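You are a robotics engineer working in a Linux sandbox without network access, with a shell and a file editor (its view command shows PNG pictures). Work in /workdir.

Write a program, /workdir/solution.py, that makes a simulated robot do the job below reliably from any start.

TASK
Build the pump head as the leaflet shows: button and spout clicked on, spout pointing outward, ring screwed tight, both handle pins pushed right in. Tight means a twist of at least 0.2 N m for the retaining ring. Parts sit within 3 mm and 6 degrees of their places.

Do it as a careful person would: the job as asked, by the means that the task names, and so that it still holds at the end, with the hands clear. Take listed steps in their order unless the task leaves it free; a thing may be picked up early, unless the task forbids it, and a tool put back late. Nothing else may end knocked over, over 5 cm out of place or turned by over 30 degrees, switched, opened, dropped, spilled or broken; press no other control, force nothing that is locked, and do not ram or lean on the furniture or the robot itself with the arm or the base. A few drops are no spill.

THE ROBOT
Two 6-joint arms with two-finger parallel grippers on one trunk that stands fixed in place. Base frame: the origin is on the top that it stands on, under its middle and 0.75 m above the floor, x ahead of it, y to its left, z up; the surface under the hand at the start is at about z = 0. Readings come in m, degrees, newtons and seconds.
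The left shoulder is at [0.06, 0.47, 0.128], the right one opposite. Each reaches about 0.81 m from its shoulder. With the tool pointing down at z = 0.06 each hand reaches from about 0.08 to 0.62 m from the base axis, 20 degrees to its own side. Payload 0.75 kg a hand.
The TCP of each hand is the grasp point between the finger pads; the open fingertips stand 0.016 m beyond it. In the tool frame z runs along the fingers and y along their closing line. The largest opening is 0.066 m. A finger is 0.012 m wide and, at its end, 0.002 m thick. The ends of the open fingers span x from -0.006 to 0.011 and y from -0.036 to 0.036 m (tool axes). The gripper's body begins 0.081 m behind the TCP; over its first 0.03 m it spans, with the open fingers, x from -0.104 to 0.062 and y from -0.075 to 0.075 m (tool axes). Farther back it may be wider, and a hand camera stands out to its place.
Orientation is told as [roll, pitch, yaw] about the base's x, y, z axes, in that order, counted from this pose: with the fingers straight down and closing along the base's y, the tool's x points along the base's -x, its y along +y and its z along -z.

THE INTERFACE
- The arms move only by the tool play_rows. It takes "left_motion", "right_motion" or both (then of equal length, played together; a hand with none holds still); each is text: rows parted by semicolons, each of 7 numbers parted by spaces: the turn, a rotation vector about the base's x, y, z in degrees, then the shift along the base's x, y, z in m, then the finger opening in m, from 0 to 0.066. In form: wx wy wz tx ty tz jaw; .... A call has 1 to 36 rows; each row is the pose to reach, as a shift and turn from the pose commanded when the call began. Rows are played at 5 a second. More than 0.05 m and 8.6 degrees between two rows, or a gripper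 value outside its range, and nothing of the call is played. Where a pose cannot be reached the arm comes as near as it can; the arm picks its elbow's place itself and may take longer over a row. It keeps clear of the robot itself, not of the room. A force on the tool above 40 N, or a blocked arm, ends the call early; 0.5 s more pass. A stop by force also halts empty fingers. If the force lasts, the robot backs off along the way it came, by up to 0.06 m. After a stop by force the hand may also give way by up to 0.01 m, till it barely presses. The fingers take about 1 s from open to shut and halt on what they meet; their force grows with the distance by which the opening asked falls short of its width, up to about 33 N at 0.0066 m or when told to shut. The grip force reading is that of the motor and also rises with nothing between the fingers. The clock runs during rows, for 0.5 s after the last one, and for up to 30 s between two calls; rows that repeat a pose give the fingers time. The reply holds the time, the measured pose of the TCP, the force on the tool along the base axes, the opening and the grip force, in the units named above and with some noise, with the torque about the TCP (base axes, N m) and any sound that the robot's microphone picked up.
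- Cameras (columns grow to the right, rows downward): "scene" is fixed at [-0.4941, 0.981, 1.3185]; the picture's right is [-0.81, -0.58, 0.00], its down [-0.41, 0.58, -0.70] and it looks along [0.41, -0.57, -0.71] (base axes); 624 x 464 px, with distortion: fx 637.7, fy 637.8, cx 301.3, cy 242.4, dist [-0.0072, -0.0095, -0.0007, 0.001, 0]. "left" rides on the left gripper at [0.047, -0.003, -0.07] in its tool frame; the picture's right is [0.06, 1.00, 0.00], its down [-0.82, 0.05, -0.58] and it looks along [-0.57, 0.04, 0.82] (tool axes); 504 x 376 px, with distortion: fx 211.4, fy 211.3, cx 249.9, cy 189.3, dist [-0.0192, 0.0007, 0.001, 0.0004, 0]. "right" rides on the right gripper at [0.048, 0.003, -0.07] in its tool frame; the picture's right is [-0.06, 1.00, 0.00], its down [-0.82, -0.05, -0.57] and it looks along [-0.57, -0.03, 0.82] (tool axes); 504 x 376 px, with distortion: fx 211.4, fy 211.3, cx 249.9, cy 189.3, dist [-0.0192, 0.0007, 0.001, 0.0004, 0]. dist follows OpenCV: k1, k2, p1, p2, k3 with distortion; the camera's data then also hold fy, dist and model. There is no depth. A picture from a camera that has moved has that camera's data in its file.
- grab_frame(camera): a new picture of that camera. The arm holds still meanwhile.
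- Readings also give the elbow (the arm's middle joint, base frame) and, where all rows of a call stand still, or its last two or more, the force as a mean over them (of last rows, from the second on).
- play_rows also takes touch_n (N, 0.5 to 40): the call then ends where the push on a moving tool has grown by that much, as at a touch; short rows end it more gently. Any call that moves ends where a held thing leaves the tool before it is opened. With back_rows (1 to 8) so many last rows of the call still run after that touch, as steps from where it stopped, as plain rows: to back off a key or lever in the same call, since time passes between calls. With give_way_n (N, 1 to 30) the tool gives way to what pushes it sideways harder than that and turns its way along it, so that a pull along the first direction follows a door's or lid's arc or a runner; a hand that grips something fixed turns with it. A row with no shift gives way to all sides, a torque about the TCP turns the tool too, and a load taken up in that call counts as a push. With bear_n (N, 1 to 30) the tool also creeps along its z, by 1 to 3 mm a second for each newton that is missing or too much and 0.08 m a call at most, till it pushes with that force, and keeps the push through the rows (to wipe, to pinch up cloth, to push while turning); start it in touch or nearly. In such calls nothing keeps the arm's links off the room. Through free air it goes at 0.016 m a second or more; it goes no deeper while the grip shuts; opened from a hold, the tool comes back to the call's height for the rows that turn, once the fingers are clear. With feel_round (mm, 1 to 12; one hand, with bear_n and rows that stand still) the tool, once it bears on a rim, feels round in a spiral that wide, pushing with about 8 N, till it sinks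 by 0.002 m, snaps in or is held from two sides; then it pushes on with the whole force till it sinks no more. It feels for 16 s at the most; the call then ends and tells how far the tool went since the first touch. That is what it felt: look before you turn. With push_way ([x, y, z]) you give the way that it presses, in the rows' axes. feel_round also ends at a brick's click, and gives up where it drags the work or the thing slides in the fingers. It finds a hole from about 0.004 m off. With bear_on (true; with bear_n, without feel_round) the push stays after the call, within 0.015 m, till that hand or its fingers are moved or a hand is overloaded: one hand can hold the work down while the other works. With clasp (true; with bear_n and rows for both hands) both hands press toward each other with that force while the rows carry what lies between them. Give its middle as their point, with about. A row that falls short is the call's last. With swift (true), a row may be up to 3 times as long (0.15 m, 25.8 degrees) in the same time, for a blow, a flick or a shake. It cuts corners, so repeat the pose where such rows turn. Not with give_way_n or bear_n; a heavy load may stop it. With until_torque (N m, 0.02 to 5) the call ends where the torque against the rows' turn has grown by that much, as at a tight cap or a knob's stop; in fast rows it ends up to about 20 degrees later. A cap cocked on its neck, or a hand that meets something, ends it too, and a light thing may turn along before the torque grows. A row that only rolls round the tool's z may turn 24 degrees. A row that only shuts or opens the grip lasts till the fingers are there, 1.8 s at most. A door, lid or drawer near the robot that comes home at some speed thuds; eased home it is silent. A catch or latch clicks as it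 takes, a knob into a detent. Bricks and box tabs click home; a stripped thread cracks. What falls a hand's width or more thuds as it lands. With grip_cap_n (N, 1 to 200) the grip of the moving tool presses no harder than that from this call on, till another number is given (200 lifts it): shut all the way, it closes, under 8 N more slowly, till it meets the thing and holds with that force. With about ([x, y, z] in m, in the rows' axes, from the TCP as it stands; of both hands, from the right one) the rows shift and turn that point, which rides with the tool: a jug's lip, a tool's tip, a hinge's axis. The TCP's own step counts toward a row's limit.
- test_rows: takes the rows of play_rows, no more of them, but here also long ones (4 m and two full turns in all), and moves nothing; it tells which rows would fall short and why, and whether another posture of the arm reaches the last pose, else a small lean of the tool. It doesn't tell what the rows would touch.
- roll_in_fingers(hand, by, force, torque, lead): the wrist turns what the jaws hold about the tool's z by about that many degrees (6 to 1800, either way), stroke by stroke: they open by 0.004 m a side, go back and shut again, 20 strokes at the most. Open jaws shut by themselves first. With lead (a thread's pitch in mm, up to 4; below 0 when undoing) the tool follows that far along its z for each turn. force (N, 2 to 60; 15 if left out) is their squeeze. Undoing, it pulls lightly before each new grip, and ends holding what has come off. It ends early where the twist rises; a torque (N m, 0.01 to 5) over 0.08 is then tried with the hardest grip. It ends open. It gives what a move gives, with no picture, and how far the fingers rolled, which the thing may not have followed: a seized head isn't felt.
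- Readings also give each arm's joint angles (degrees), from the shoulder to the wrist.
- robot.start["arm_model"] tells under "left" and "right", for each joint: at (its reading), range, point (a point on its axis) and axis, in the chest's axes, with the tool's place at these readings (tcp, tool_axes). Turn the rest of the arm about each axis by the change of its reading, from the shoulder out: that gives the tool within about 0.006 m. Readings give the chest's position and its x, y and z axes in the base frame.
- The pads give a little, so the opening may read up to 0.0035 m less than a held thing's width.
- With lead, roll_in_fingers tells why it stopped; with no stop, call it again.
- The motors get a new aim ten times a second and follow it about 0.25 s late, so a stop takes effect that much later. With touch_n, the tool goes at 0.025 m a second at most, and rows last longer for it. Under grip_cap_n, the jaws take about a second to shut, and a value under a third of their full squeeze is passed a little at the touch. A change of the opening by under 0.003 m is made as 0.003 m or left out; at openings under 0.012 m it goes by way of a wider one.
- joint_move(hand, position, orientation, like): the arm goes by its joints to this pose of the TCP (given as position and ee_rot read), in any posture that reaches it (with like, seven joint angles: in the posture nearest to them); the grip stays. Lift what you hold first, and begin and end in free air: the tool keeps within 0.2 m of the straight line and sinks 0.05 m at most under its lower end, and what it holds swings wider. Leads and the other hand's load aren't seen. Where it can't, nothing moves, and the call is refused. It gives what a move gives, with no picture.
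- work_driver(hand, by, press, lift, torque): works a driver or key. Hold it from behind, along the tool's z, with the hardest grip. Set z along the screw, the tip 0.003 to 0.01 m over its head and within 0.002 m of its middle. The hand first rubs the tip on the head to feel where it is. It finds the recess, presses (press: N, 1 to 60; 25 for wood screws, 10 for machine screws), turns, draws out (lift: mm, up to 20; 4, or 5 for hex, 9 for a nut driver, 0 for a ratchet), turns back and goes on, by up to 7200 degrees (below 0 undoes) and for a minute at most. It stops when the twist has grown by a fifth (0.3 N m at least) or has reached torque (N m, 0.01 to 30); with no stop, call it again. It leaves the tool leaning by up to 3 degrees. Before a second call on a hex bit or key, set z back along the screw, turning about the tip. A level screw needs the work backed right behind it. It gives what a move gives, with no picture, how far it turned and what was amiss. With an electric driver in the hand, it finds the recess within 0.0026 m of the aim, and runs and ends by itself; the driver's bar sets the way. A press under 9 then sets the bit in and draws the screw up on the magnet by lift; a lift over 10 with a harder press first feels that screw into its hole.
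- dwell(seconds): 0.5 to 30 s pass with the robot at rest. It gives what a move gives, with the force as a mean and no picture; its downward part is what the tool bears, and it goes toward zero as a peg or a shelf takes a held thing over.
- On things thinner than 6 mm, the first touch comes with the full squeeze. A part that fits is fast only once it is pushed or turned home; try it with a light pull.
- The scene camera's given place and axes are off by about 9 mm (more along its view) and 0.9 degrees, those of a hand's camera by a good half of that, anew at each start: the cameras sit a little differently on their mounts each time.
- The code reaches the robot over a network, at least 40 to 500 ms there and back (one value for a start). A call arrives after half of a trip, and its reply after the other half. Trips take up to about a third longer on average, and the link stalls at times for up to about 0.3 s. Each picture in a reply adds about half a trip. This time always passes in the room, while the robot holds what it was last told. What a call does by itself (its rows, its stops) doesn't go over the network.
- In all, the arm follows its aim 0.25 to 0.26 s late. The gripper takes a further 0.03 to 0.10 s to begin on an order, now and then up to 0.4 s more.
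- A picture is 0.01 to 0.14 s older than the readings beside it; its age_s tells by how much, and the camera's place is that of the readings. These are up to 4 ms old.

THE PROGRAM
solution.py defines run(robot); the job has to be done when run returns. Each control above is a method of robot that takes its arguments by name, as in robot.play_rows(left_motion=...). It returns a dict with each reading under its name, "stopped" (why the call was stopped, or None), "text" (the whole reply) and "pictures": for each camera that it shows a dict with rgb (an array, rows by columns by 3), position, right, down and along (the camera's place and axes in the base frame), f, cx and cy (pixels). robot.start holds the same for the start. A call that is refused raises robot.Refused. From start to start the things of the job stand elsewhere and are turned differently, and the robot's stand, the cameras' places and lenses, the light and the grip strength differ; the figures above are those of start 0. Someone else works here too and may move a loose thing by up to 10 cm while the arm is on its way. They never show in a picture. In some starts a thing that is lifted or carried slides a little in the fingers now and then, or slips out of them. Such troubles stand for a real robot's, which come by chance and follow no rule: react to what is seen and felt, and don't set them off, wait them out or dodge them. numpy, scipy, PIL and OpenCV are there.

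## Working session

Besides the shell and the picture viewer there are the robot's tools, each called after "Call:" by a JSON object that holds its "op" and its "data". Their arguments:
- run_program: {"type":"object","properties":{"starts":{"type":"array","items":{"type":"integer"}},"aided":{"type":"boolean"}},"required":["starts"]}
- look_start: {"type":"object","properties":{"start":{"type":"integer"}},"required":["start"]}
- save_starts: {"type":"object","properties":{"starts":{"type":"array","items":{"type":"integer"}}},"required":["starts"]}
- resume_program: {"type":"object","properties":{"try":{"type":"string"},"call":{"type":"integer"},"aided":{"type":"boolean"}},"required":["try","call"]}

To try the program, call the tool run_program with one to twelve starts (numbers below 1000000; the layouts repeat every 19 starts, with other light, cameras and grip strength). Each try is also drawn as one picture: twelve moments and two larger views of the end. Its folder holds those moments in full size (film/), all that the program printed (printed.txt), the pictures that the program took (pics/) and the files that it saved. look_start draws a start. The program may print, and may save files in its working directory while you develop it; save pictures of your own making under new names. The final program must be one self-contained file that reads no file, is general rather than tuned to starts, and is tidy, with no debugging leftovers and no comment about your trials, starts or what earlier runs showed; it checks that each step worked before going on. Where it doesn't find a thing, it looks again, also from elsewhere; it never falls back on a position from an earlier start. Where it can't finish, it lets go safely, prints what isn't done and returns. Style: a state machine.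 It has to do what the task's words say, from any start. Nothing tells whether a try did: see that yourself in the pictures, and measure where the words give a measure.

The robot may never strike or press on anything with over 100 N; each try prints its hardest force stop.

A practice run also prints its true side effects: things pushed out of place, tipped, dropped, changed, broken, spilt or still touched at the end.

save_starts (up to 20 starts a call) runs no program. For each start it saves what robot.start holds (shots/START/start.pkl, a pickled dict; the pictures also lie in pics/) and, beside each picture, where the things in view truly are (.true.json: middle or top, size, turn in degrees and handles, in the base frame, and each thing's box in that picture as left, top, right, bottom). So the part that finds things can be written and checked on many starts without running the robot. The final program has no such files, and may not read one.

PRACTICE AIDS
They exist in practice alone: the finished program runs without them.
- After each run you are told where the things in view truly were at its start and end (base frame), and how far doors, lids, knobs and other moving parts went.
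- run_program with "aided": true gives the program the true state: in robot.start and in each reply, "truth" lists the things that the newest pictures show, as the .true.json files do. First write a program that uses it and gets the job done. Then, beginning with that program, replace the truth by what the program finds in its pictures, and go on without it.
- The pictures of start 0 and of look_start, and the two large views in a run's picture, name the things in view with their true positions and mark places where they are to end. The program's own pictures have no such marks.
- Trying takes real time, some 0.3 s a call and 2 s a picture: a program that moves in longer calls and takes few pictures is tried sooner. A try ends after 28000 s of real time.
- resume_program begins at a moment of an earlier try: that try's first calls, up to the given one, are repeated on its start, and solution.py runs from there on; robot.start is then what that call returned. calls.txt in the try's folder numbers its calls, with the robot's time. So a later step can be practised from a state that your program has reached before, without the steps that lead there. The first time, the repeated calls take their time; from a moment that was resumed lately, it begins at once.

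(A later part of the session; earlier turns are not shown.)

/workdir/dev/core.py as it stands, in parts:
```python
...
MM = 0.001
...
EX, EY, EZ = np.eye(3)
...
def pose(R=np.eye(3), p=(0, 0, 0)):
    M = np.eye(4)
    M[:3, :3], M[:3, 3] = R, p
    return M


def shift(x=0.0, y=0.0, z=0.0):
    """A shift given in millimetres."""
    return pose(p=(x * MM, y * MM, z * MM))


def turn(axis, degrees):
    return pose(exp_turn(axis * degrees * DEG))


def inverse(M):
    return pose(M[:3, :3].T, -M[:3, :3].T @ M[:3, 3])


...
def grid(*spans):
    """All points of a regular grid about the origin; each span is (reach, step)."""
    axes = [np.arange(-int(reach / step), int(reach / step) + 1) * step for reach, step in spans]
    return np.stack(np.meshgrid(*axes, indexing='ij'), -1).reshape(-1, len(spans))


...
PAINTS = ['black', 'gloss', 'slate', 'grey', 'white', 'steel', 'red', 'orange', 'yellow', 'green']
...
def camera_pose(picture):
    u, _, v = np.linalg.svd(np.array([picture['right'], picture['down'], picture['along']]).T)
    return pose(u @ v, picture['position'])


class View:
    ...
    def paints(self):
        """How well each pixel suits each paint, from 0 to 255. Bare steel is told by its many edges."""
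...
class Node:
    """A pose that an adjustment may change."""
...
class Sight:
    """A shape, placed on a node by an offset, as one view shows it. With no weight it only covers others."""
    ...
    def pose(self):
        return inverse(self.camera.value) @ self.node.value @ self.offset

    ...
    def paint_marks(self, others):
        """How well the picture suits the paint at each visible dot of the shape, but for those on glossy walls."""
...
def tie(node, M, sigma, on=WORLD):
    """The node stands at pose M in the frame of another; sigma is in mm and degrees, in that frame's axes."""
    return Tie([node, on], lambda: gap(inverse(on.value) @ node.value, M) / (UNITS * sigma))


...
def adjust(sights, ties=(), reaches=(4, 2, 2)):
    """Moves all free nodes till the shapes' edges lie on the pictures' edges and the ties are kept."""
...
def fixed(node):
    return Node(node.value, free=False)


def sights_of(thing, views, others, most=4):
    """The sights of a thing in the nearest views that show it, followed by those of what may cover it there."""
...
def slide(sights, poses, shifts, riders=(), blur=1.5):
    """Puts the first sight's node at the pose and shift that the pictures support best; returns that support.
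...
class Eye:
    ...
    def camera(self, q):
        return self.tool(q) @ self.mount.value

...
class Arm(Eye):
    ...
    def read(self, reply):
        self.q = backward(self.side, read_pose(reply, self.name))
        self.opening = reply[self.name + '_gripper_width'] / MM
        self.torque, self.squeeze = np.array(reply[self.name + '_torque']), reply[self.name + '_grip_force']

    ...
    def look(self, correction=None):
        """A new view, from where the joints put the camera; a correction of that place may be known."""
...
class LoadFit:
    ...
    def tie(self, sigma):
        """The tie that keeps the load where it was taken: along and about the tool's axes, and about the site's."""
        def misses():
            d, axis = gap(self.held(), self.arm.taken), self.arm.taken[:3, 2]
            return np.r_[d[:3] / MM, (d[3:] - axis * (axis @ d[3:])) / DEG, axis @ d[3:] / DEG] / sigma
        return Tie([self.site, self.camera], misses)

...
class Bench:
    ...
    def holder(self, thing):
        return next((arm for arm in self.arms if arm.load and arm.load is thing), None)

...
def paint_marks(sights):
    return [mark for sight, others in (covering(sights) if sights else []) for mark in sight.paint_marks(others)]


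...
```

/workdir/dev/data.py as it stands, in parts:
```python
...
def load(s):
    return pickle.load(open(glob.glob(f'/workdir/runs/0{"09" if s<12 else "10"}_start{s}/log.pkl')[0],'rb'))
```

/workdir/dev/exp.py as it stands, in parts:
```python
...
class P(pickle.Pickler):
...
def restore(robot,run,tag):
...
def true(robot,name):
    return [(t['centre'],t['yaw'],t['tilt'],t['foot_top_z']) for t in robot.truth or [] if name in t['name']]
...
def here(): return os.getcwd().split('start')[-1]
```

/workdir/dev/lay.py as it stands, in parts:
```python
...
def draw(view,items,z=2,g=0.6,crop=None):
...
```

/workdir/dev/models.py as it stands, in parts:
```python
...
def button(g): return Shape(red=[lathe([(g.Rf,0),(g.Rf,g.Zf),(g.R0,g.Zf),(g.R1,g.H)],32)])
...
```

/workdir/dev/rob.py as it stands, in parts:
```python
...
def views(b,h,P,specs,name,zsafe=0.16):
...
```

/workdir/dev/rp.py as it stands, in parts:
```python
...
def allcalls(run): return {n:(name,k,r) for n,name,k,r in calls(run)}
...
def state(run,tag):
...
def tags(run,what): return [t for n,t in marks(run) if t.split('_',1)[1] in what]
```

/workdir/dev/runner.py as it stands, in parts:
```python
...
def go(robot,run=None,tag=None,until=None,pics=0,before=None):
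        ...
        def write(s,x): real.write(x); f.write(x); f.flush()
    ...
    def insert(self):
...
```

```bash
cd /workdir; cat src/55_search.py src/30_models.py; sed -n 1,60p src/65_eye.py
```

```text
# ------------------------------------------------------------------------------------ finding the parts

SOLID = 0.15                                                 # the weight of a thing's area against its edges
LAYERS = (4 + 8 * np.arange(7)) * MM
UPSIDE_DOWN, ON_SIDE = turn(EX, 180), turn(EY, 90)
RESTS = {                                                    # the ways in which each part can lie
    'tray': [np.eye(4)], 'housing': [np.eye(4)], 'handle': [np.eye(4)],
    'bellows': [np.eye(4), ON_SIDE, turn(EY, 156)], 'ring': [np.eye(4), UPSIDE_DOWN],
    'button': [np.eye(4), UPSIDE_DOWN], 'valve': [np.eye(4), UPSIDE_DOWN, turn(EY, 73), turn(EY, 99)],
    'pin': [ON_SIDE, turn(EY, 80), UPSIDE_DOWN], 'spring': [np.eye(4), ON_SIDE],
    'spout': [np.eye(4), turn(EX, 90), turn(EX, -90), turn(EY, 174)],
}
CRADLES = {                                                  # where the tray is shaped to hold a part
    'pin': [shift(36, y, 16) @ turn(EX, 90) for y in (-46.5, 28.5)], 'valve': [shift(-35, -75, 9)],
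    'spout': [shift(-12, 65, 10.5) @ turn(EZ, 180)], 'spring': [shift(-35, -10, 8)],
}
MIDDLE = np.array([0.27, 0, 0])                              # where both hands work with ease
ROBOT = [(0, 0, 0.05), (0.045, 0.47, 0.105), (0.045, -0.47, 0.105)]   # its three feet: x, y, radius
ROUND = {'valve', 'spring', 'bellows', 'button', 'ring', 'pin'}
CLICKING = {'button', 'spout'}


class Thing(Node):
    """The tray or a part, where it was last seen."""

    def __init__(self, kind, M=np.eye(4), shape=None, handled=False):
        super().__init__(M)
        self.kind, self.shape, self.score = kind, shape or SHAPES[kind], 0.0
        self.lost, self.searches, self.misses = True, 0, 0
        self.unfit = kind in CLICKING                        # known not to be home, whatever the pictures show
        self.mirages = []                                    # the places at which it was sought in vain
        self.last_seen, self.handled = MIDDLE, handled       # where it last surely was; whether a hand was at it

    def centre(self):
        return apply(self.value, self.shape.centre)

    def dots(self):
        return apply(self.value, self.shape.dots)

    def among(self, places):
        return any(np.linalg.norm(place - self.centre()) < 0.012 for place in places)

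    def spun(self, degrees):
        """Its pose if it were turned about the upright through its middle."""
        middle = self.value[:3, 3] if self.kind == 'housing' else self.centre()
        return pose(p=middle) @ turn(EZ, degrees) @ pose(p=-middle) @ self.value

    def lowest(self):
        return apply(self.value, self.shape.corners)[:, 2].min()

    def clearness(self):
        """How well its outline can show; that of a spring which has fallen over is mostly gaps."""
        return 0.65 if self.kind == 'spring' and self.handled and abs(self.value[2, 2]) < 0.7 else 1

    def resting(self, loose=10, sinking=0.7):
        """The tie that keeps it near where it is, and level on the mat if it stands there on a flat side."""
        level = pose(exp_turn(np.cross(self.value[:3, 2], EZ) * np.sign(self.value[2, 2]))) @ self.value
        level[:3, 3] = self.value[:3, 3]
        if abs(self.value[2, 2]) < 0.99 or self.kind == 'spout' or self.kind == 'handle' and self.handled:
            return tie(self, self.value.copy(), [loose, loose, 4, 8, 8, 15])
        on_mat = self.lowest() < (15 if self.shape.radius > 0.04 else 4) * MM
        level[2, 3] -= apply(level, self.shape.corners)[:, 2].min() * on_mat
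        return tie(self, level, [loose, loose, sinking if on_mat else 4, 0.4, 0.4, 15])


def laid(shape, M):
    """The pose in which a shape, turned as by M, lies on the mat at the origin."""
    return pose(p=-apply(M, shape.centre) * [1, 1, 0] - apply(M, shape.corners)[:, 2].min() * EZ) @ M


def cells(points):
    """The rows and columns of the plan's cells under some points."""
    index = np.round((points[..., :2] - PLAN[0, 0]) / CELL).astype(int)
    return tuple(np.moveaxis(np.clip(index, 0, np.array(PLAN.shape[:2]) - 1), -1, 0))


def disc(radius):
    return cv2.getStructuringElement(cv2.MORPH_ELLIPSE, (2 * int(radius / CELL) + 1,) * 2)


def footprint(thing):
    """1 in the plan's cells under a thing, else 0."""
    outline = cv2.convexHull(np.stack(cells(apply(thing.value, thing.shape.corners))[::-1], 1).astype(np.int32))
    return cv2.fillConvexPoly(np.zeros(PLAN.shape[:2], np.uint8), outline, 1)


def layers(views, paints, known, heights=LAYERS):
    """How well each cell of each layer suits each of the paints, by all views in which no known thing hides it."""
    total = np.zeros((len(heights),) + PLAN.shape[:2] + (len(paints) + 1,), np.float32)
    for view in views:
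        C = inverse(view.camera.value)
        hiding = [t.shape.triangles(C @ t.value)[(t.shape.paint == PAINTS.index('white')) | (t.kind != 'tray')]
                  for t in known]
        weight = view.beside(np.vstack([view.covers] + hiding)) * ramp(view.steepness(), 0.45, 1) ** 2
        image = np.dstack([view.paints()[..., paints] * weight[..., None], 255 * weight])
        for layer, height in zip(total, heights):
            layer += view.plan(image, height)
    return (total[..., :-1] + 3) / (total[..., -1:] + 10)


def open_ground(views, known):
    """1 in the cells that are not under the robot, the leaflet or anything else large and unknown."""
    blocked = (layers(views, [PAINTS.index('green')], [], [0])[0, ..., 0] < 0.5).astype(np.uint8)
    for thing in known:
        blocked &= 1 - footprint(thing)
    blocked = cv2.morphologyEx(blocked, cv2.MORPH_OPEN, np.ones((61, 61), np.uint8))
    for x, y, radius in ROBOT:
        blocked[np.hypot(*(PLAN - [x, y]).T).T < radius] = 1
    return 1 - blocked


def guesses(kind, views, known, allowed):
    """For each way to lie, the poses at which a part's paints best fill its shape and end at its outline."""
    shape = SHAPES[kind]
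    paints, paint = np.unique(shape.paint[shape.dot_face], return_inverse=True)
    volume = layers(views, paints, known)
    steps = np.array(volume.strides) // volume.itemsize
    likely = (volume[..., np.bincount(paint).argmax()] > 0.35).any(0).astype(np.uint8)
    places = cv2.dilate(likely, disc(0.04 if kind in ('handle', 'ring', 'spout') else 0.01)) & allowed
    stride = 4 if kind == 'tray' else 2 if shape.radius > 0.02 else 1
    rows, columns = np.array(np.nonzero(places[::stride, ::stride])) * stride
    raised = sum((footprint(t)[rows, columns] for t in known if t.kind == 'tray'), 0 * rows)
    spots = np.c_[PLAN[rows, columns], raised * 8 * MM]
    flat = np.c_[raised, rows, columns] @ steps[:3]
    for rest in RESTS[kind] if len(rows) else []:
        spins, poses, scores = 1 if kind in ROUND and abs(rest[2, 2]) > 0.99 else 24, [], []
        for yaw in np.arange(spins) * 360 / spins:
            M = laid(shape, turn(EZ, yaw) @ rest)
            inner = apply(M, shape.dots)
            halo = inner + 9 * MM * unit(shape.normals[shape.dot_face] @ M[:3, :3].T * [1, 1, 0])
            clear = shape.few[cKDTree(inner[:, :2]).query(halo[shape.few, :2])[0] > 7 * MM]
            filled = []
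            for points, k in ((inner, shape.few), (halo, clear)):
                layer = np.abs(points[k, 2:] - LAYERS[:-1]).argmin(1)
                offsets = np.c_[layer, np.round(points[k, :2] / CELL).astype(int), paint[k]] @ steps
                filled.append(volume.take(flat[:, None] + offsets, mode='clip').mean(1))
            poses.append(M)
            scores.append(filled[0] - 0.8 * filled[1])
        scores, yaws = np.array(scores), np.arange(spins) * 360 / spins
        for _ in range(6 if spins == 1 or shape.radius > 0.04 else 14):
            i, j = np.unravel_index(scores.argmax(), scores.shape)
            yield scores[i, j], pose(p=spots[j]) @ poses[i]
            alike = abs((yaws - yaws[i] + 180) % 360 - 180) < 25
            scores[np.ix_(alike, np.linalg.norm(spots - spots[j], axis=1) < 0.6 * shape.radius)] = -1


def relief(known):
    """The height of the known things over each of the plan's cells."""
    heights, dots = np.zeros(PLAN.shape[:2], np.float32), np.vstack([t.dots() for t in known])
    np.maximum.at(heights, cells(dots), dots[:, 2])
    return cv2.morphologyEx(heights, cv2.MORPH_CLOSE, np.ones((3, 3)))


def perches(sought, views, known, most=120):
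    """Poses at any tilt, near where a part was lost, in which it best fills what the views show of its paints."""
    shape, heights, reach = sought.shape, (np.arange(-20, 45) + 0.5) * 2 * CELL, 30
    paints, paint = np.unique(shape.paint[shape.dot_face], return_inverse=True)
    rows, columns = (np.clip(c + 2 * np.arange(-50, 51), 0, n - 1) for c, n in zip(cells(sought.last_seen), PLAN.shape))
    volume = np.zeros((len(heights), len(rows), len(columns), len(paints)), np.float32)
    for k in np.flatnonzero((heights > 0) & (heights < 0.1)):
        layer = sum(layers(views, paints, hiding, heights[k:k + 1])[0][rows][:, columns] for hiding in (known, []))
        volume[k] = layer - 0.8 * cv2.blur(layer, (25, 25)).reshape(layer.shape)
    volume[heights[:, None, None] < cv2.erode(relief(known), np.ones((5, 5)))[rows][:, columns]] = -1
    volume, found = np.moveaxis(volume, -1, 0).copy(), []
    for k, spin in itertools.product(range(180), [0] if sought.kind in ROUND else range(0, 360, 15)):
        M = turn(EZ, 137.5 * k) @ turn(EY, np.arccos(1 - k / 90) / DEG) @ turn(EZ, spin) @ pose(p=-shape.centre)
        if M[2, 2] > {'handle': 0.5, 'spring': 0, 'bellows': -0.6}.get(sought.kind, -1):     # alike both ways up
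            steps = np.round(apply(M, shape.dots[shape.few[::2]]) / (2 * CELL)).astype(int) + 20
            filling = sum(volume[p, z:z + 21, x:x + 2 * reach + 1, y:y + 2 * reach + 1]
                          for p, (x, y, z) in zip(paint[shape.few[::2]], steps))
            z, x, y = np.unravel_index(filling.argmax(), filling.shape)
            found.append((-filling.max(), pose(p=[*PLAN[rows[x + 20], columns[y + 20]], heights[z + 20]]) @ M))
    return [M for _, M in sorted(found, key=first)[:most]]


def find(sought, views, known, allowed, hints=()):
    """The likeliest place of a thing, tried against the pictures' edges; None if there is none.

    Hints are further poses to try, each with a liking for it."""
    kind = sought.kind
    free = allowed * np.prod([1 - footprint(t) for t in known if t.kind not in ('tray', 'handle')], 0, np.uint8)
    tidy = not sought.handled                                # then it lies the usual way up, and likely in its cradle
    trials = [(0.2 * filling - 0.08 * (tidy and kind != 'spout' and abs(M[2, 2] - RESTS[kind][0][2, 2]) > 0.3), M)
              for filling, M in guesses(kind, views, known, free)]
    trials += [(0.15, tray.value @ M) for tray in known if tidy and tray.kind == 'tray' for M in CRADLES.get(kind, [])]
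    trials += hints
    tried, fitted, twins = [], [], [t.centre() for t in known if t.kind == kind]
    for liking, M in trials:
        thing = Thing(kind, M, sought.shape, sought.handled)
        sights = sights_of(thing, views, known)
        if sights and not thing.among(twins):
            shifts = grid((6, 1.5), (6, 1.5), (3 * (kind in ('pin', 'spout')), 3)) * MM
            tried.append((slide(sights, [M], shifts) + liking, liking, sights))
    for _, liking, sights in sorted(tried, key=lambda t: -t[0])[:6]:
        thing = sights[0].node
        tilt, low = angle(thing.value[:3, 2], EZ), thing.lowest() * (thing.lowest() > 14 * MM)
        adjust(sights, [thing.resting()], (5, 3, 2))
        unlike = ramp(np.mean(paint_marks(sights) + [0]), 0.45, 0.2)
        thing.score = mean_score(sights) / thing.clearness() - 0.15 * thing.among(sought.mirages) - 0.25 * unlike
        risen, tipped = abs(thing.lowest() - low - 5 * MM) / MM, abs(angle(thing.value[:3, 2], EZ) - tilt)
        fitted.append((thing.score + liking - 0.3 * ramp(risen, 6.5, 12) - 0.3 * ramp(tipped, 12, 22), thing))
    return max(fitted, key=first)[1] if fitted else None


def fixed(node):
    return Node(node.value, free=False)


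def sights_of(thing, views, others, most=4):
    """The sights of a thing in the nearest views that show it, followed by those of what may cover it there."""
    def seen(view):
        uv = view.project(apply(inverse(view.camera.value), thing.dots()[thing.shape.few]))
        return sample(view.free, uv[None]).mean() / np.linalg.norm(view.camera.value[:3, 3] - thing.centre())

    views = sorted((view for view in views if seen(view) > 1), key=lambda view: -seen(view))[:most]
    near = [t for t in others if t is not thing and np.linalg.norm(t.centre() - thing.centre()) < 0.1 + t.shape.radius]
    return [Sight(view, t.shape, t, weight=float(t is thing), camera=fixed(view.camera))
            for t in [thing] + near for view in views]


def slide(sights, poses, shifts, riders=(), blur=1.5):
    """Puts the first sight's node at the pose and shift that the pictures support best; returns that support.

    Other nodes may ride along with the shift."""
    node, best = sights[0].node, (-np.inf, None, None)
    for node.value in poses:
        support, count = np.zeros(len(shifts)), 10
        for sight, others in covering(sights):
            way = (sight.node in [node, *riders]) - (sight.camera in riders)
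            if way:
                M, moves = sight.pose(), way * shifts @ sight.camera.value[:3, :3]
                directions, dots, k = sight.trace(others, spacing=4), sight.upper_dots(others, 60), sight.clear
                if sight.trust[k].sum():
                    edges = apply(M, sight.points[k]), directions[k] @ M[:3, :3].T
                    support += sight.view.support(*edges, moves, blur) @ sight.trust[k]
                    count += sight.trust[k].sum()
                    if len(dots):
                        support += SOLID * sight.trust[k].sum() * (sight.view.solid(dots + moves[:, None]).mean(1) - 1)
        best = max(best, (support.max() / count, node.value, pose(p=shifts[support.argmax()])), key=first)
    node.value = best[1]
    for moved in [node, *riders]:
        moved.value = best[2] @ moved.value
    return best[0]


def orient(sights):
    """Turns the pump about its axis till the upper faces of all that juts out of it lie least on bare mat."""
    pump, scores = sights[0].node, np.zeros(120)
    shape, poses = pump.shape, [pump.value @ turn(EZ, 3 * k) for k in range(len(scores))]
    dots = shape.dots[(shape.normals[shape.dot_face, 2] > 0.5) & (np.hypot(*shape.dots[:, :2].T) > 57 * MM)]
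    for sight, others in covering(sights):
        for k, M in enumerate(inverse(sight.camera.value) @ poses):
            points = apply(M, dots)
            seen = sight.view.shows(points, [shape.triangles(M), *others])
            scores[k] += sight.view.solid(points[None])[0] @ seen
    pump.value = poses[scores.argmax()]


def bundle(views, things, reaches):
    """Fits the things, the cameras and the joints' errors to all views at once."""
    sights = []
    for view, thing in itertools.product(views, things):
        centre = apply(inverse(view.camera.value), thing.centre())
        if np.linalg.norm(centre) < 0.45 and angle(centre, EZ) < 62:
            sights.append(Sight(view, thing.shape, thing))
    eyes = dict.fromkeys(view.eye for view in views)
    ties = [view.eye.hold(view, [0.7, 0.7, 0.7, 0.12, 0.12, 0.12]) for view in views]
    ties += [eye.usual_errors() for eye in eyes] + [thing.resting(30) for thing in things]
    ties += [tie(eye.mount, eye.fingers_mount, [0.3, 0.3, 0.5, 0.25, 0.25, 0.25]) for eye in eyes]
    adjust(sights, ties, reaches)
# --------------------------------------------------------------------------------------------- models

PAINTS = ['black', 'gloss', 'slate', 'grey', 'white', 'steel', 'red', 'orange', 'yellow', 'green']


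def finger(side):
    """A finger in the tool's frame when the grip is shut."""
    loops = []
    for z, bulge in ((-80, 0), (-60, 5), (-53, 7), (-47, 6), (-41, 3.2), (-37, 0), (16, 0)):
        d = 16 - z
        far, near, outer = -1.9 - 0.36 * min(d, 72), 7.9 + 0.2 * min(d, 72) + bulge, 2 + 0.43 * min(d, 60)
        loop = np.array([(far, 0.1 * d, z), (near, 0.12 * d, z), (near, outer, z), (far, outer, z)])
        loops.append((loop * [1, side, 1])[::side])
    return Shape(black=[skin(loops)])


FINGERS = {side: finger(side) for side in (1, -1)}
HAND_BOXES = np.array([[(28, -26, -101), (78, 26, -58)], [(-104, -75, -200), (62, 75, -81)]])   # camera, body
HAND_BODY = Shape(black=[box(*ends.T.ravel()) for ends in HAND_BOXES])


@functools.lru_cache(8)
def hand(opening):
    return HAND_BODY.joined([(shape, shift(y=side * opening / 2)) for side, shape in FINGERS.items()])


@functools.lru_cache(8)
def hand_dots(opening):
    dots = hand(opening).dots
    return np.vstack([dots[::12], dots[dots[:, 2] > -0.03]])


def housing():
    body = lathe([(56, 0), (56, 25.2), (53.9, 27.3), (40.1, 27.3), (40.1, 43.8), (38.3, 45.6), (26.7, 45.6), (26.7, 54),
                  (24.7, 54), (24.7, 14), (8.5, 14), (8.5, 25.8), (4.2, 25.8), (4.2, 14)], 40)
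    socket = lathe([(11.7, 16), (11.7, 30), (5, 30), (5, 18)], 20, (64.2, 0, 0))
    pieces = [body, socket, box(50, 74.8, -11, 11, 10.6, 16.8), box(-74.4, -50, -15.2, 15.2, 9, 25.9)]
    for s in (1, -1):
        pieces += [box(-9.1, 9.1, 38.5 * s, 41 * s, 25, 44), box(10.3, 14.7, 42 * s, 51.5 * s, 25, 35.4)]
    return Shape(gloss=pieces)


def handle():
    path = np.vstack([(9.7, 47.7), arc((-45.6, 23.4), 24.3, 90, 180, 7),
                      arc((-45.6, -23.4), 24.3, 180, 270, 7), (9.7, -47.7)])
    section = np.array([(-6.3, 0), (6.3, 0), (6.3, 14.4), (-6.3, 14.4)])
    holes = [lathe([(2.6, 41.35), (2.6, 54.05)], 12, (0, 0, 7.8), turn(EX, 90 * s)) for s in (1, -1)]
    return Shape(slate=[sweep(np.c_[path, np.zeros(len(path))], section, EZ)] + holes)


def spout():
    path = np.vstack([(0, 26.8), arc((32.5, 15), 11.8, 90, 19, 6), (46.9, 9.4)])
    hub = lathe([(4.7, 0), (4.7, 11.2), (8.4, 11.2), (8.4, 31.5), (7.3, 34), (4.9, 35)], 16)
    return Shape(black=[hub], steel=[sweep(np.insert(path, 1, 0, 1), circle(4.3, 12), EY)])


def tray():
    posts = [lathe([(7, 7), (7, 21.2), (3, 21.2), (3, 9)], 16, (-35.1, -75.1, 0)),
             lathe([(8.8, 7), (8.8, 17)], 16, (-35.1, -10, 0)),
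             lathe([(11, 7), (11, 21.5), (5.1, 21.5), (5.1, 9)], 20, (-12, 65, 0)), box(-42, -31.7, 59, 71, 7, 29.7)]
    posts += [box(36 + 2.5 * s, 36 + 7.5 * s, y - 2, y + 2, 7, 18) for y in (-66, -51, 9, 24) for s in (1, -1)]
    return Shape(grey=[box(-70, 70, -110, 110, 0, 8)], white=posts)


SHAPES = {
    'housing': housing(), 'handle': handle(), 'spout': spout(), 'tray': tray(),
    'valve': Shape(orange=[lathe([(2.6, 0), (2.6, 13), (8.2, 13), (8.2, 14.6), (4.9, 14.6), (4.9, 34)], 16)]),
    'spring': Shape(steel=[hoop([(11.5, 0), (11.5, 34), (10.1, 34), (10.1, 0)], 20)]),
    'bellows': Shape(white=[lathe([(23.9, 0), (23.9, 37.7), (5.5, 37.7), (5.5, 46)], 32)]),
    'button': Shape(red=[lathe([(23.9, 0), (23.9, 1.5), (20.9, 1.5), (19.6, 18)], 32)]),
    'ring': Shape(grey=[hoop([(29.9, 0), (29.8, 19), (21, 19), (21, 17.4), (28, 17.4), (28, 0)])]),
    'pin': Shape(steel=[lathe([(1.3, 0), (2.3, 1.5), (2.3, 25)], 12)],
                 yellow=[lathe([(6.2, 24.2), (6.2, 34.4), (3.5, 34.7)], 16)]),
}
# ---------------------------------------------------------------------------------------- calibration

def read_pose(reading, name):
    R = Rotation.from_euler('xyz', reading[name + '_ee_rot'], degrees=True).as_matrix()
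    return pose(R @ DOWN[:3, :3], reading[name + '_position'])


class Eye:
    """A hand camera with what is known of its mount and of how far its arm's joints are off their readings."""

    def __init__(self, name, start):
        self.name, self.side = name, SIDES[name]
        self.given_mount = inverse(read_pose(start, name)) @ camera_pose(start['pictures'][name])
        self.mount, self.fingers_mount = Node(self.given_mount), self.given_mount
        self.errors = Numbers(np.zeros(10))

    def true_joints(self, q):
        return q + self.errors.value[:6] + np.r_[0, self.errors.value[6:], 0] * levers(q)

    def tool(self, q):
        """Where the tool truly is at the joint readings q."""
        return forward(self.side, self.true_joints(q))

    def view(self, picture, q, opening):
        view = View(picture)
        view.eye, view.q, view.opening, view.camera = self, q, opening, Node(self.camera(q))
        self.cover(view)
        return view

    def camera(self, q):
        return self.tool(q) @ self.mount.value

    def cover(self, view):
        view.cover(np.vstack([s.shape.triangles(s.pose()) for s in self.finger_sights(view)]))

    def finger_sights(self, view):
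        def slim_part(points, contour):
            x, y, z = points.T / MM
            return contour & ((z > -32) | (z > -50) & (x < -10) & (abs(y) < 9))
        return [Sight(view, shape, WORLD, shift(y=side * view.opening / 2), camera=self.mount, choose=slim_part)
                for side, shape in FINGERS.items()]

    def find_mount(self, views):
        """Finds how the camera sits on the hand from the fingers' outlines."""
        sights = [sight for view in views for sight in self.finger_sights(view)]
        for view in views:
            view.cover(np.zeros((0, 3, 3)))
        shifts, support = grid((13, 1), (13, 1), (13, 1.5)) * MM, 0
        for sight in sights:
            M, directions = sight.pose(), sight.trace([], spacing=6)
            k = sight.trust > 0
            support += sight.view.support(apply(M, sight.points[k]), directions[k] @ M[:3, :3].T, shifts, 2).mean(1)
        self.mount.value = self.mount.value @ pose(p=-shifts[support.argmax()])
        adjust(sights, [tie(self.mount, self.given_mount, [5, 5, 5, 0.35, 0.35, 0.35])], (5, 3, 2))
        self.fingers_mount = self.mount.value
        for view in views:
            self.cover(view)

    def hold(self, view, sigma):
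        """The tie that keeps a view's camera near where the arm's joints put it."""
```

```bash
cd /workdir/dev; cat exp.py rp.py m1.py spy.py; ls ../runs | cut -c1-3 | uniq -c | tail -8; ls ../runs/040_start60 | head -20; df -h /workdir | tail -1
```

```text
"Dev only: checkpoints and reports for experiments."
import sys,time,io,os,glob; from core import *; from spy import *; import core
GALL={(n,k,i,j):g for n,D in (('F',FITTING),('P',SHIFTING)) for k,fs in D.items() for i,f in enumerate(fs) for j,g in enumerate(f)}; GID={id(g):k for k,g in GALL.items()}
def grip(k):
    if k[0]=='grip': return GALL.get(k[1]) or GALL[k[1][:2]+(0,0)]
    for key,g in GALL.items():
        if key[:2]==k[1] and np.allclose(g.site,k[2],atol=1e-6) and np.allclose(g.held,k[3],atol=1e-6): return g
    g=Grip(k[2],k[4],0); g.held=k[3]; g.tool=g.site@inverse(g.held); return g
class P(pickle.Pickler):
    def persistent_id(s,o): return 'robot' if isinstance(o,Spy) else 'world' if o is WORLD else 'shape' if isinstance(o,Shape) else ('G',GID[id(o)][:2],o.site,o.held,o.width) if id(o) in GID else None
class U(pickle.Unpickler):
    def persistent_load(s,k): return s.robot if k=='robot' else WORLD if k=='world' else None if k=='shape' else grip(k)
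    def find_class(s,m,n): return TOP[0] if m=='core' and n in('Fitter','Watch','Hands','Bench','Job') else super().find_class(m,n)
TOP=[[c for c in vars(core).values() if isinstance(c,type) and issubclass(c,Bench)][-1]]
def save(b,tag):
    with open(f'state_{tag}.pkl','wb') as f: P(f).dump((b.robot.n,b))
    open("marks.txt","a").write(f"{tag} {b.robot.n}\n")
def restore(robot,run,tag):
    u=U(open(f'/workdir/runs/{run}/state_{tag}.pkl','rb')); u.robot=robot; n,b=u.load()
    if robot: robot.n=n
    for t in b.things+list(b.fitted): t.shape=SHAPES[t.kind]
    for o,new in [(t,Thing(t.kind)) for t in b.things+list(b.fitted)]:
        for k,v in vars(new).items():
            if not hasattr(o,k): setattr(o,k,v)
    b.reshape()
    return b
def true(robot,name):
    return [(t['centre'],t['yaw'],t['tilt'],t['foot_top_z']) for t in robot.truth or [] if name in t['name']]
def snap(b,views,name,z=2):
    from lay import draw
    items=[(t.shape,t.value) for t in b.things if not t.lost or t is getattr(b,'part',0) or t is b.pump]
    def hands(v): return [(sh,a.pose()@shift(y=sd*a.opening/2)) for a in b.arms if a.name!=v.eye.name for sd,sh in FINGERS.items()]
    cv2.imwrite(f'{name}.png',np.hstack([draw(v,items+hands(v),z) for v in (views if isinstance(views,(list,tuple)) else [views])]))
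def rel(robot,name):
    a=true(robot,name); h=true(robot,'housing')
    return (((np.array(a[0][0][:2])-h[0][0][:2])/MM).round().tolist(), a[0][2], a[0][3]) if a and h else (a,h)
NAME=dict(valve='valve',spring='spring',bellows='bellows',button='pump button',ring='retaining',spout='spout',handle='carrying',pin='pin')
def sounds(r): return [l for l in r['text'].split('\n') if not l.startswith(('left_','right_','chest','clock','left joints','right joints'))]
def here(): return os.getcwd().split('start')[-1]
"Dev only: offline replay of recorded pictures against a checkpointed job."
from exp import *
import functools
@functools.lru_cache(2)
def allcalls(run): return {n:(name,k,r) for n,name,k,r in calls(run)}
def marks(run): return [(int(l.split()[1]),l.split()[0]) for l in open(f'/workdir/runs/{run}/marks.txt')]
class Fake:
    class Refused(Exception): pass
    def __init__(s): s.pics={}; s.truth=None; s.n=0
    def grab_frame(s,camera): return s.pics[camera]
def state(run,tag):
    "job, and an iterator that plays the state's calls and yields at each picture"
    fake=Fake(); job=restore(fake,run,tag); C=allcalls(run); n0=fake.n
    n1=min([n for n,_ in marks(run) if n>n0]+[max(C)])
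    def play():
        for n in range(n0+1,n1+1):
            name,k,r=C[n]; fake.n=n
            if r.get('truth'): fake.truth=r['truth']
            if name=='grab_frame': fake.pics[k['camera']]=r; yield n,next(a for a in job.arms if a.name==k['camera'])
            elif 'left_position' in r:
                for a in job.arms: a.read(r)
    return job,play()
def tags(run,what): return [t for n,t in marks(run) if t.split('_',1)[1] in what]
"replays the checks after inserts: m1.py RUN..."
from rp import *
import core
from multiprocessing import Pool
wrap=lambda a:(a+180)%360-180
def one(c):
    run,tag=c; job,it=state(run,tag); t=job.part
    if not job.lookout: return
    arm=job.option.arm; y0=heading(job.pump.value[:3,0]); p0=job.pump.value[:2,3].copy(); k=0
    for n,a in it:
        k+=1
        if k==2: break
    views=[arm.look(),arm.other.look(job.lookout)]; S=[]; sh=core.shown
    def shown(th,s): S[:]=[x.score for x in s if x.weight]; return sh(th,s)
    core.shown=shown
    try: job.measure(t,views); ok=job.seat_of(t) is not None
    except Trouble: ok=None
    core.shown=sh
    H=true(job.robot,'housing'); T=true(job.robot,NAME[t.kind])
    if not H: return
    off=min((job.off(t,s) for s in FITS[t.kind].seats),key=lambda o:np.linalg.norm(o[:3]))
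    ty=wrap(T[0][1]-H[0][1]) if T and t.kind not in ROUND else 0
    return run,tag,t.kind,ok,wrap(y0-H[0][1]+90),wrap(heading(job.pump.value[:3,0])-H[0][1]+90),np.linalg.norm(job.pump.value[:2,3]-p0)/MM,off,min(S),ty
if __name__=='__main__':
    kinds=[a for a in sys.argv[1:] if a in NAME] or list(NAME)
    C=[(d.split('/')[-1],t) for r in sys.argv[1:] for d in sorted(glob.glob(f'/workdir/runs/{r}_*')) for t in tags(d.split('/')[-1],['check'])]
    C=[c for c in C if restore(None,*c).part.kind in kinds]
    with Pool(2) as p: R=[r for r in p.map(one,C,4) if r]
    for k in kinds:
        Q=[r for r in R if r[2]==k]
        if not Q: continue
        f=lambda x:np.percentile(np.abs(x),[50,90,100]).round(1)
        print(k,len(Q),'yaw err before',f([r[4] for r in Q]),'after',f([r[5] for r in Q]),'moved',f([r[6] for r in Q]),'off max',np.abs([r[7] for r in Q]).max(0).round(1),'least sc %.2f'%min(r[8] for r in Q),'rel yaw err',f([r[7][5]-r[9] for r in Q]) if k not in ROUND else '')
    for r in R:
        if not r[3]: print(r[0],r[1],r[2],r[3],r[7].round(1),'%.2f'%r[8])
"Dev only: wraps the robot, logging all calls."
import pickle,time,numpy as np
np.set_printoptions(precision=2,suppress=True,linewidth=200)
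class Spy:
    def __init__(s,robot,n=0): s.robot=robot; s.start=robot.start; s.Refused=robot.Refused; s.n=n; s.log=open('calls.pkl','wb'); s.truth=robot.start.get('truth'); s.last=robot.start
    def __getattr__(s,name):
        def call(**k):
            s.n+=1; r=getattr(s.robot,name)(**k)
            if r.get('truth'): s.truth=r['truth']
            s.last=r; pickle.dump((s.n,name,k,r),s.log); s.log.flush(); return r
        return call
def calls(run):
    f=open(f'/workdir/runs/{run}/calls.pkl','rb')
    while True:
        try: yield pickle.load(f)
        except EOFError: return
     10 034
     10 035
      1 036
     10 037
     10 038
     10 039
     10 040
     10 041
calls.pkl
calls.txt
drops.txt
film
film.png
log.txt
lost0271_spring.png
m0169_valve.png
marks.txt
pics
printed.txt
solution.py
state_0_survey.pkl
state_103_recover.pkl
state_108_arrange.pkl
state_108_fetch.pkl
state_123_fetch.pkl
state_140_fetch.pkl
state_140_insert.pkl
state_167_check.pkl
/dev/vda        252G   19G   63G  23% /
```

```bash
cd /workdir/dev; export OMP_NUM_THREADS=1 OPENBLAS_NUM_THREADS=1 PYTHONPATH=.:$PYTHONPATH; cat > o1.py <<'E'
"collects views of the standing pump with its true yaw -> /tmp/orient_RUN.pkl"
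from rp import *
from multiprocessing import Pool
wrap=lambda a:(a+180)%360-180
def strip(v):
    v.eye=None; return v
def one(run):
    out=[]
    for tag in tags(run,['screw','arrange','insert','pinch']):
        try: job,it=state(run,tag)
        except Exception as e: continue
        what=tag.split('_',1)[1]; views=[]
        if job.pump.lost or job.holder(job.pump): continue
        if what=='insert' and job.part.kind not in ('valve','ring','spout','handle'): continue
        for n,a in it:
            H=true(job.robot,'housing')
            if a.load and what!='insert' or not H: continue
            if np.linalg.norm(np.array(H[0][0][:2])-job.pump.value[:2,3])>0.022 or H[0][0][2]>0.029: break
            v=strip(a.look()); views.append((v,H[0][1]-90))
            if len(views)>=dict(insert=2,arrange=2,pinch=1,screw=3)[what]: break
        groups=[[v] for v in views[:1]]+([views[1:]] if what=='screw' and len(views)==3 else [views] if len(views)==2 else [])
        for g in groups:
            vs=[v for v,_ in g]; pump=job.pump; before=pump.value
            others=[t for t in job.things if not t.lost and not job.holder(t)]
            sights=sights_of(pump,vs,others)
            if not sights or len(paint_marks(sights))<4: continue
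            slide(sights,[before],grid((20,1.5),(20,1.5),(5.5,3))*MM)
            out.append(dict(run=run,tag=tag,what=what,n=len(vs),views=vs,yaw=g[-1][1],value=pump.value,fitted=[(t.kind,M) for t,M in job.fitted.items()],others=[(t.kind,t.value) for t in others if t is not pump]))
            pump.value=before
    pickle.dump(out,open(f'/tmp/orient_{run}.pkl','wb')); allcalls.cache_clear(); return len(out)
if __name__=='__main__':
    R=[d.split('/')[-1] for r in sys.argv[1:] for d in sorted(glob.glob(f'/workdir/runs/{r}_*'))]
    with Pool(2,maxtasksperchild=1) as p: print(p.map(one,R,1))
E
time python3 o1.py 037 038 040; du -sh /tmp/orient_* | tail -2
```

```text
[14, 23, 21, 23, 19, 23, 23, 28, 21, 25, 9, 12, 2, 9, 22, 4, 33, 29, 15, 29, 8, 33, 31, 29, 25, 34, 33, 20, 33, 27]
26M	/tmp/orient_040_start68.pkl
21M	/tmp/orient_040_start69.pkl
real	0m37.394s
user	1m1.839s
sys	0m6.304s
```

```bash
cd /workdir/dev; export OMP_NUM_THREADS=1 OPENBLAS_NUM_THREADS=1 PYTHONPATH=.:$PYTHONPATH; ls ../runs | grep -E "start(17|36|55)$" | tr '\n' ' '; cat > o0.py <<'E'
"the failure case of 041_start74 as orient test cases"
from rp import *
import json
run=[r for r in ('038_start55','037_start55','039_start55') if os.path.exists('/workdir/runs/'+r)][0]
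job=restore(None,run,tags(run,['screw'])[-1]); left=job.arms[0]
def view(n):
    f=f'/workdir/runs/041_start74/pics/{n}_left'; p=json.load(open(f+'.json')); p['rgb']=cv2.imread(f+'.png')[...,::-1].copy()
    v=left.view(p,left.q,66); v.camera=Node(camera_pose(p)); v.eye=None; return v
out=[]
for ns,yaw in (([383],117),([399],117),([402],117),([399,402],117),([473],117)):
    vs=[view(n) for n in ns]; pump=job.pump; P=shift(247,4,0)@turn(EZ,yaw)
    others=[t for t in job.things if t.kind in('tray','housing')]
    for v in vs:
        pump.value=P; v.camera.free=True
        s=[Sight(v,pump.shape,fixed(pump))]; slide(s,[P],grid((20,1),(20,1),(12,2))*MM); v.camera.value=P@inverse(s[0].node.value)@v.camera.value
        adjust([Sight(v,t.shape,fixed(t)) for t in others],[tie(v.camera,v.camera.value,[5,5,5,2,2,2])],(6,4,2))
    pump.value=P
    from lay import draw
    cv2.imwrite(f'../v/o{ns[0]}.png',draw(vs[0],[(t.shape,t.value) for t in others],1))
    out.append(dict(run='041_start74',tag=str(ns),what='screw',n=len(vs),views=vs,yaw=yaw,value=P,fitted=[(t.kind,M) for t,M in job.fitted.items()],others=[(t.kind,t.value) for t in others if t is not pump]))
pickle.dump(out,open('/tmp/orient_041_start74.pkl','wb'))
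cv2.imwrite('../v/fp.png',np.hstack([cv2.imread(f'../v/o{n}.png') for n in (383,399,402)]))
E
python3 o0.py
```

```text
010_start17 035_start17 037_start36 039_start55 Traceback (most recent call last):
  File "/workdir/dev/o0.py", line 5, in <module>
    job=restore(None,run,tags(run,['screw'])[-1]); left=job.arms[0]
                         ~~~~~~~~~~~~~~~~~~~^^^^
IndexError: list index out of range
```

View /workdir/v/fp.png

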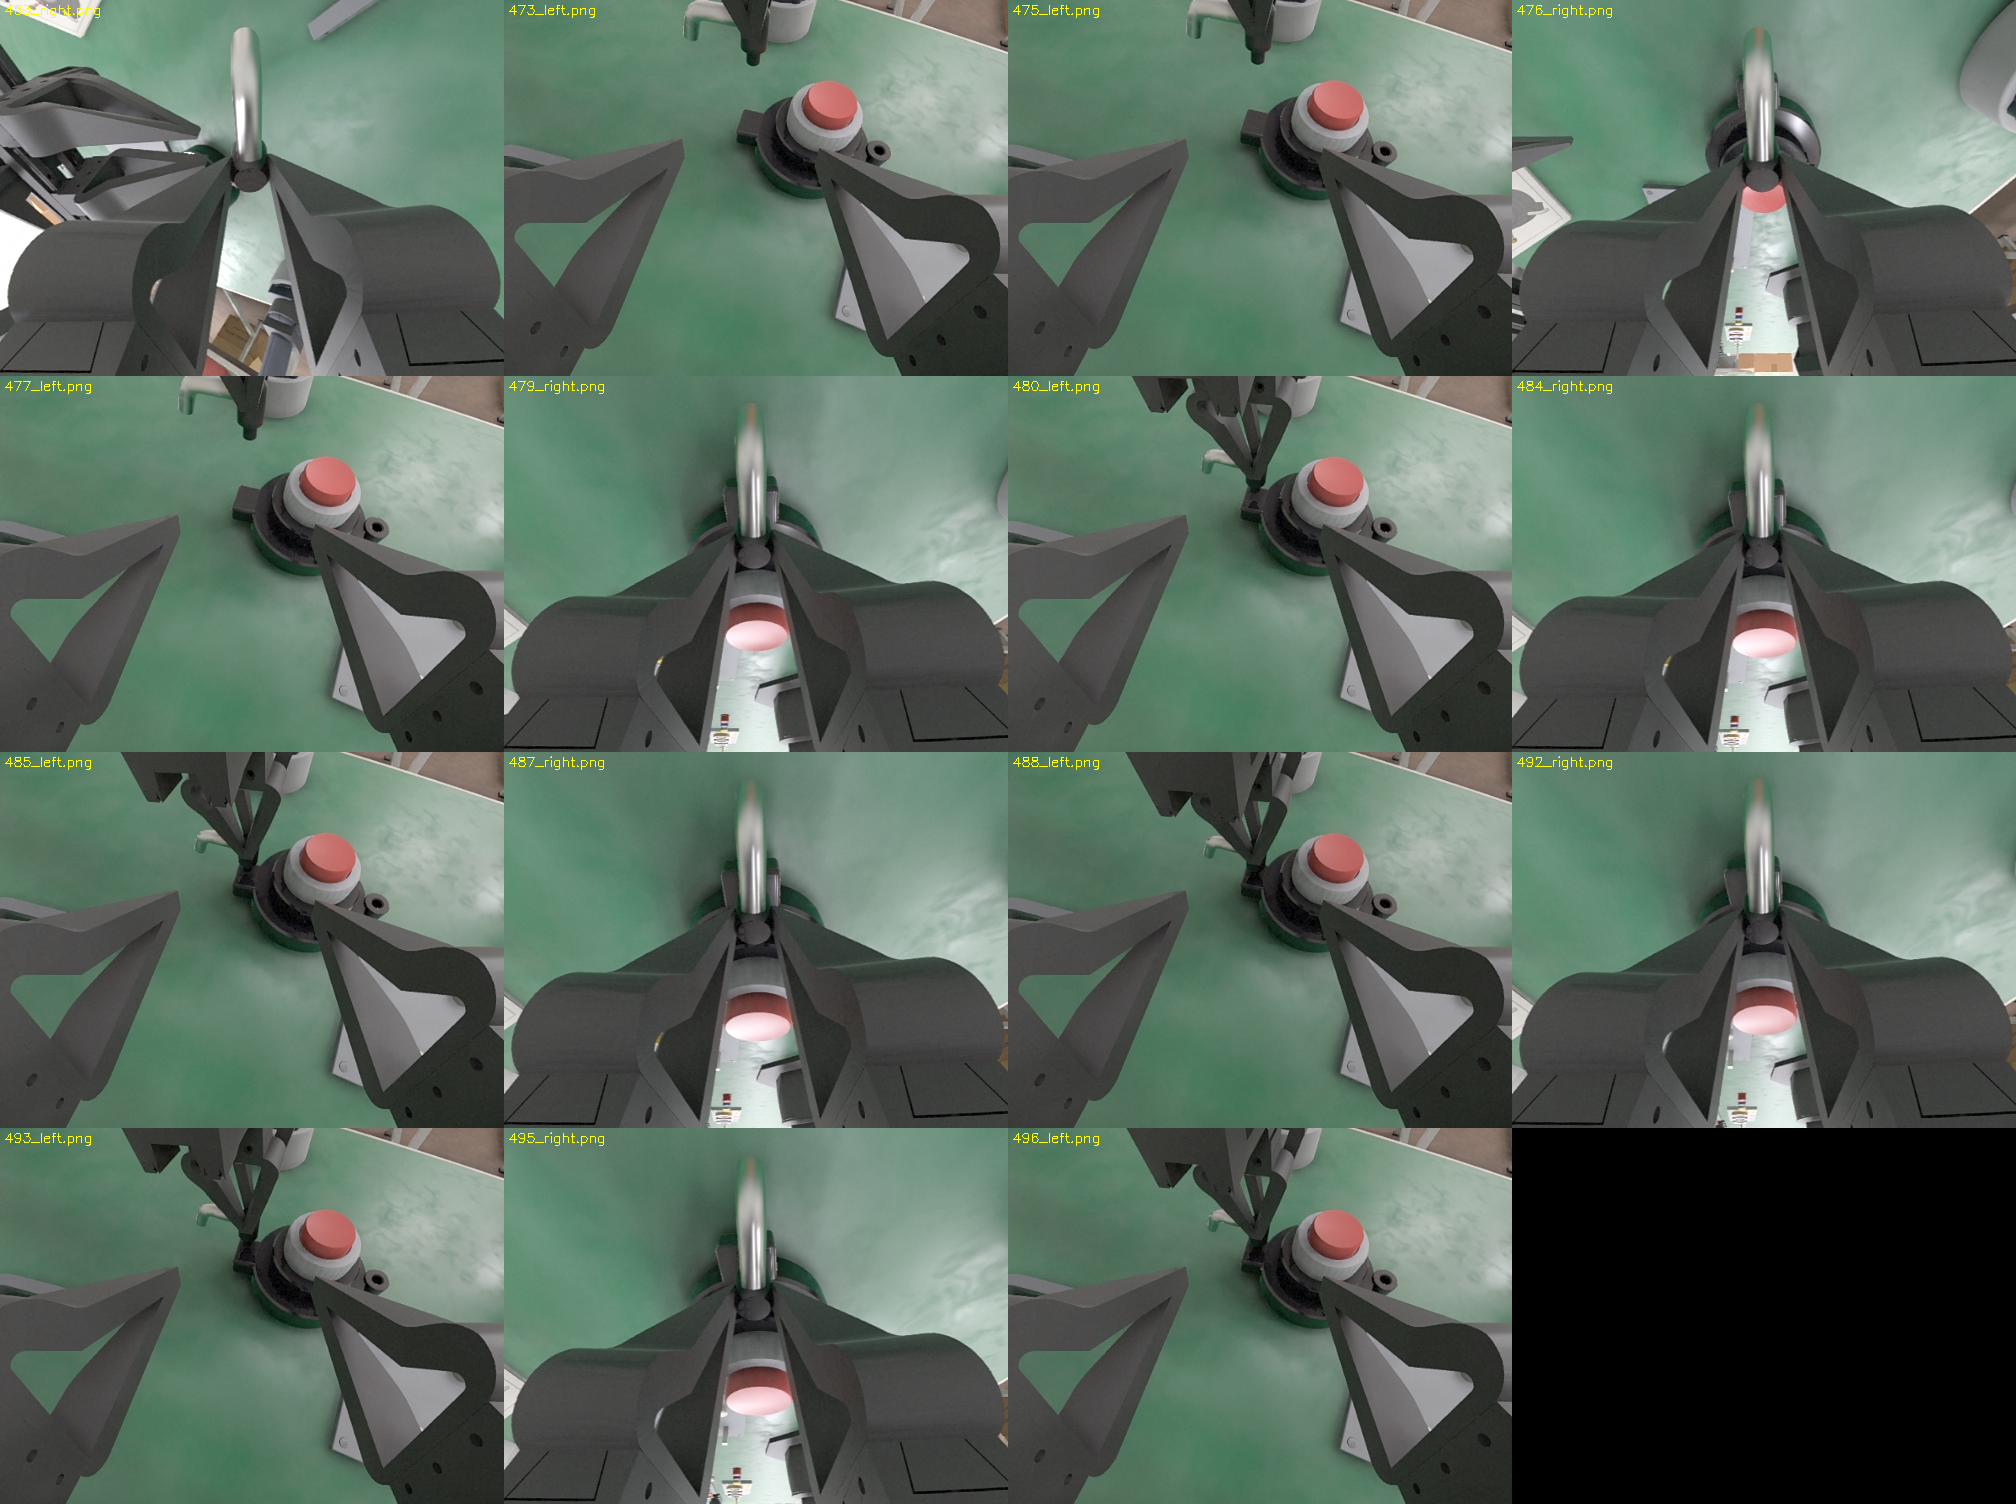

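```bash
cd /workdir/dev; export OMP_NUM_THREADS=1 OPENBLAS_NUM_THREADS=1 PYTHONPATH=.:$PYTHONPATH; sed -i "s/^run=.*/run='037_start36'/" o0.py; python3 o0.py && echo ok
```

```text
ok
```

View /workdir/v/fp.png

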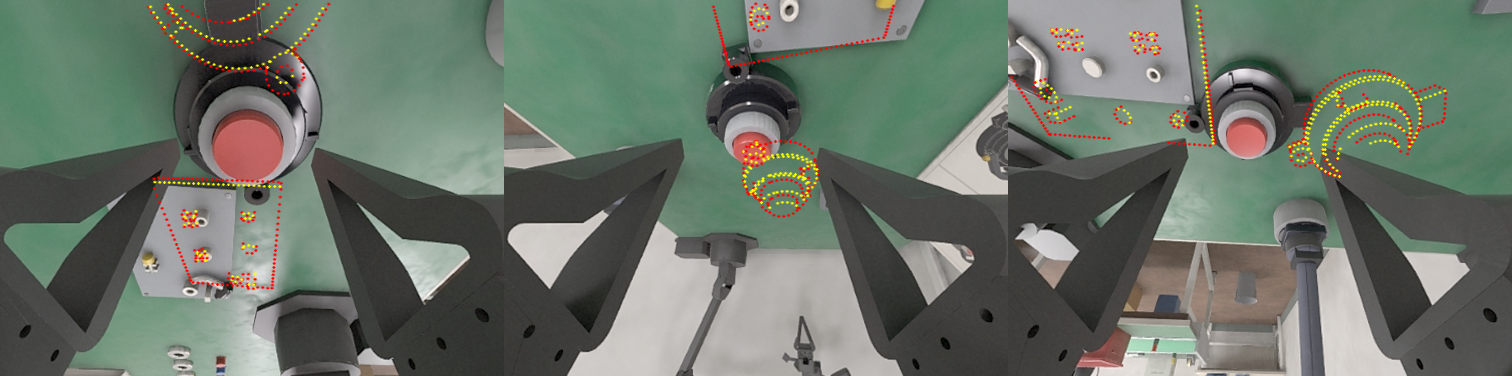

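```bash
cd /workdir/dev; export OMP_NUM_THREADS=1 OPENBLAS_NUM_THREADS=1 PYTHONPATH=.:$PYTHONPATH; python3 - <<'E'
s=open('o0.py').read()
s=s.replace("P=shift(247,4,0)@turn(EZ,yaw)","P=pose(p=button(vs[0])*[1,1,0])@turn(EZ,yaw)")
s=s.replace("out=[]\n","""def button(v):
    r=v.paints()[...,PAINTS.index('red')]>150; n,l,st,c=cv2.connectedComponentsWithStats(r.astype(np.uint8)); k=1+st[1:,4].argmax()
    d=v.camera.value[:3,:3]@np.r_[(c[k]-v.middle)/v.focal,1]; o=v.camera.value[:3,3]; return o+d*(0.074-o[2])/d[2]
out=[]
""")
s=s.replace("    for v in vs:\n","    for v in vs:\n        v.camera.value=pose(p=(P[:3,3]-button(v))*[1,1,0])@v.camera.value\n")
s=s.replace("for t in others],[tie","for t in others if t is pump],[tie").replace("([383],117),([399],117),([402],117),([399,402],117)","([383],Y+25),([399],Y),([402],Y),([399,402],Y)").replace("out=[]\n","out=[]; Y=int(sys.argv[1])\n")
s=s.replace("grid((20,1),(20,1),(12,2))","grid((6,1),(6,1),(12,2))")
open('o0.py','w').write(s)
E
python3 o0.py 95 && echo ok
```

```text
ok
```

View /workdir/v/fp.png

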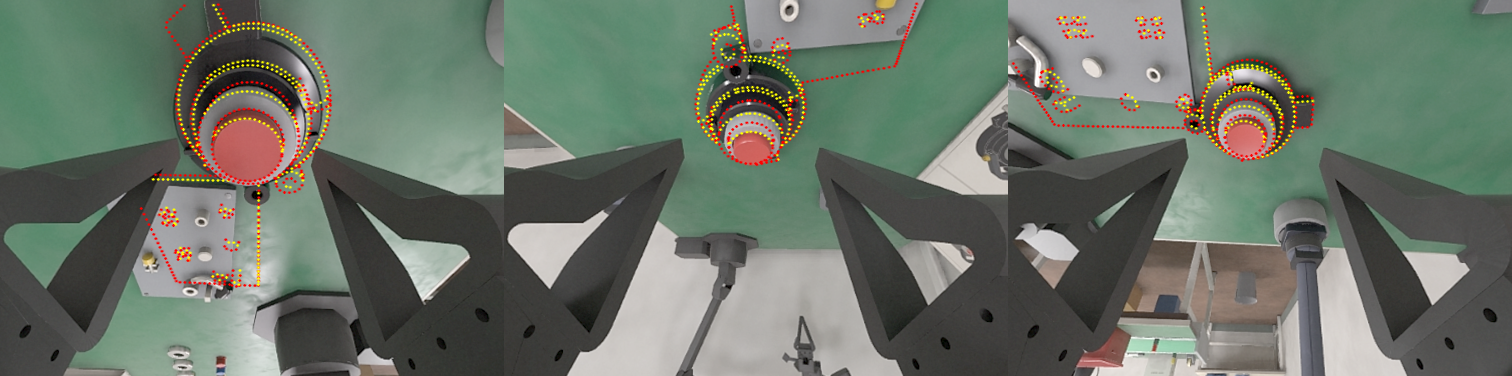

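```bash
cd /workdir; cp solution.py /tmp/final_041.py; cat > solution.py <<'E'
import os,sys; sys.path.insert(0,'/workdir/dev')
from runner import go,here
def run(robot): go(robot,until=(lambda job,name:job.steps[0]=='spout' and name=='insert') if here()=='74' else None)
E
rm -rf /tmp/src_042; cp -r src /tmp/src_042; rm -f /tmp/orient_041_start74.pkl
```

```text
(no output)
```

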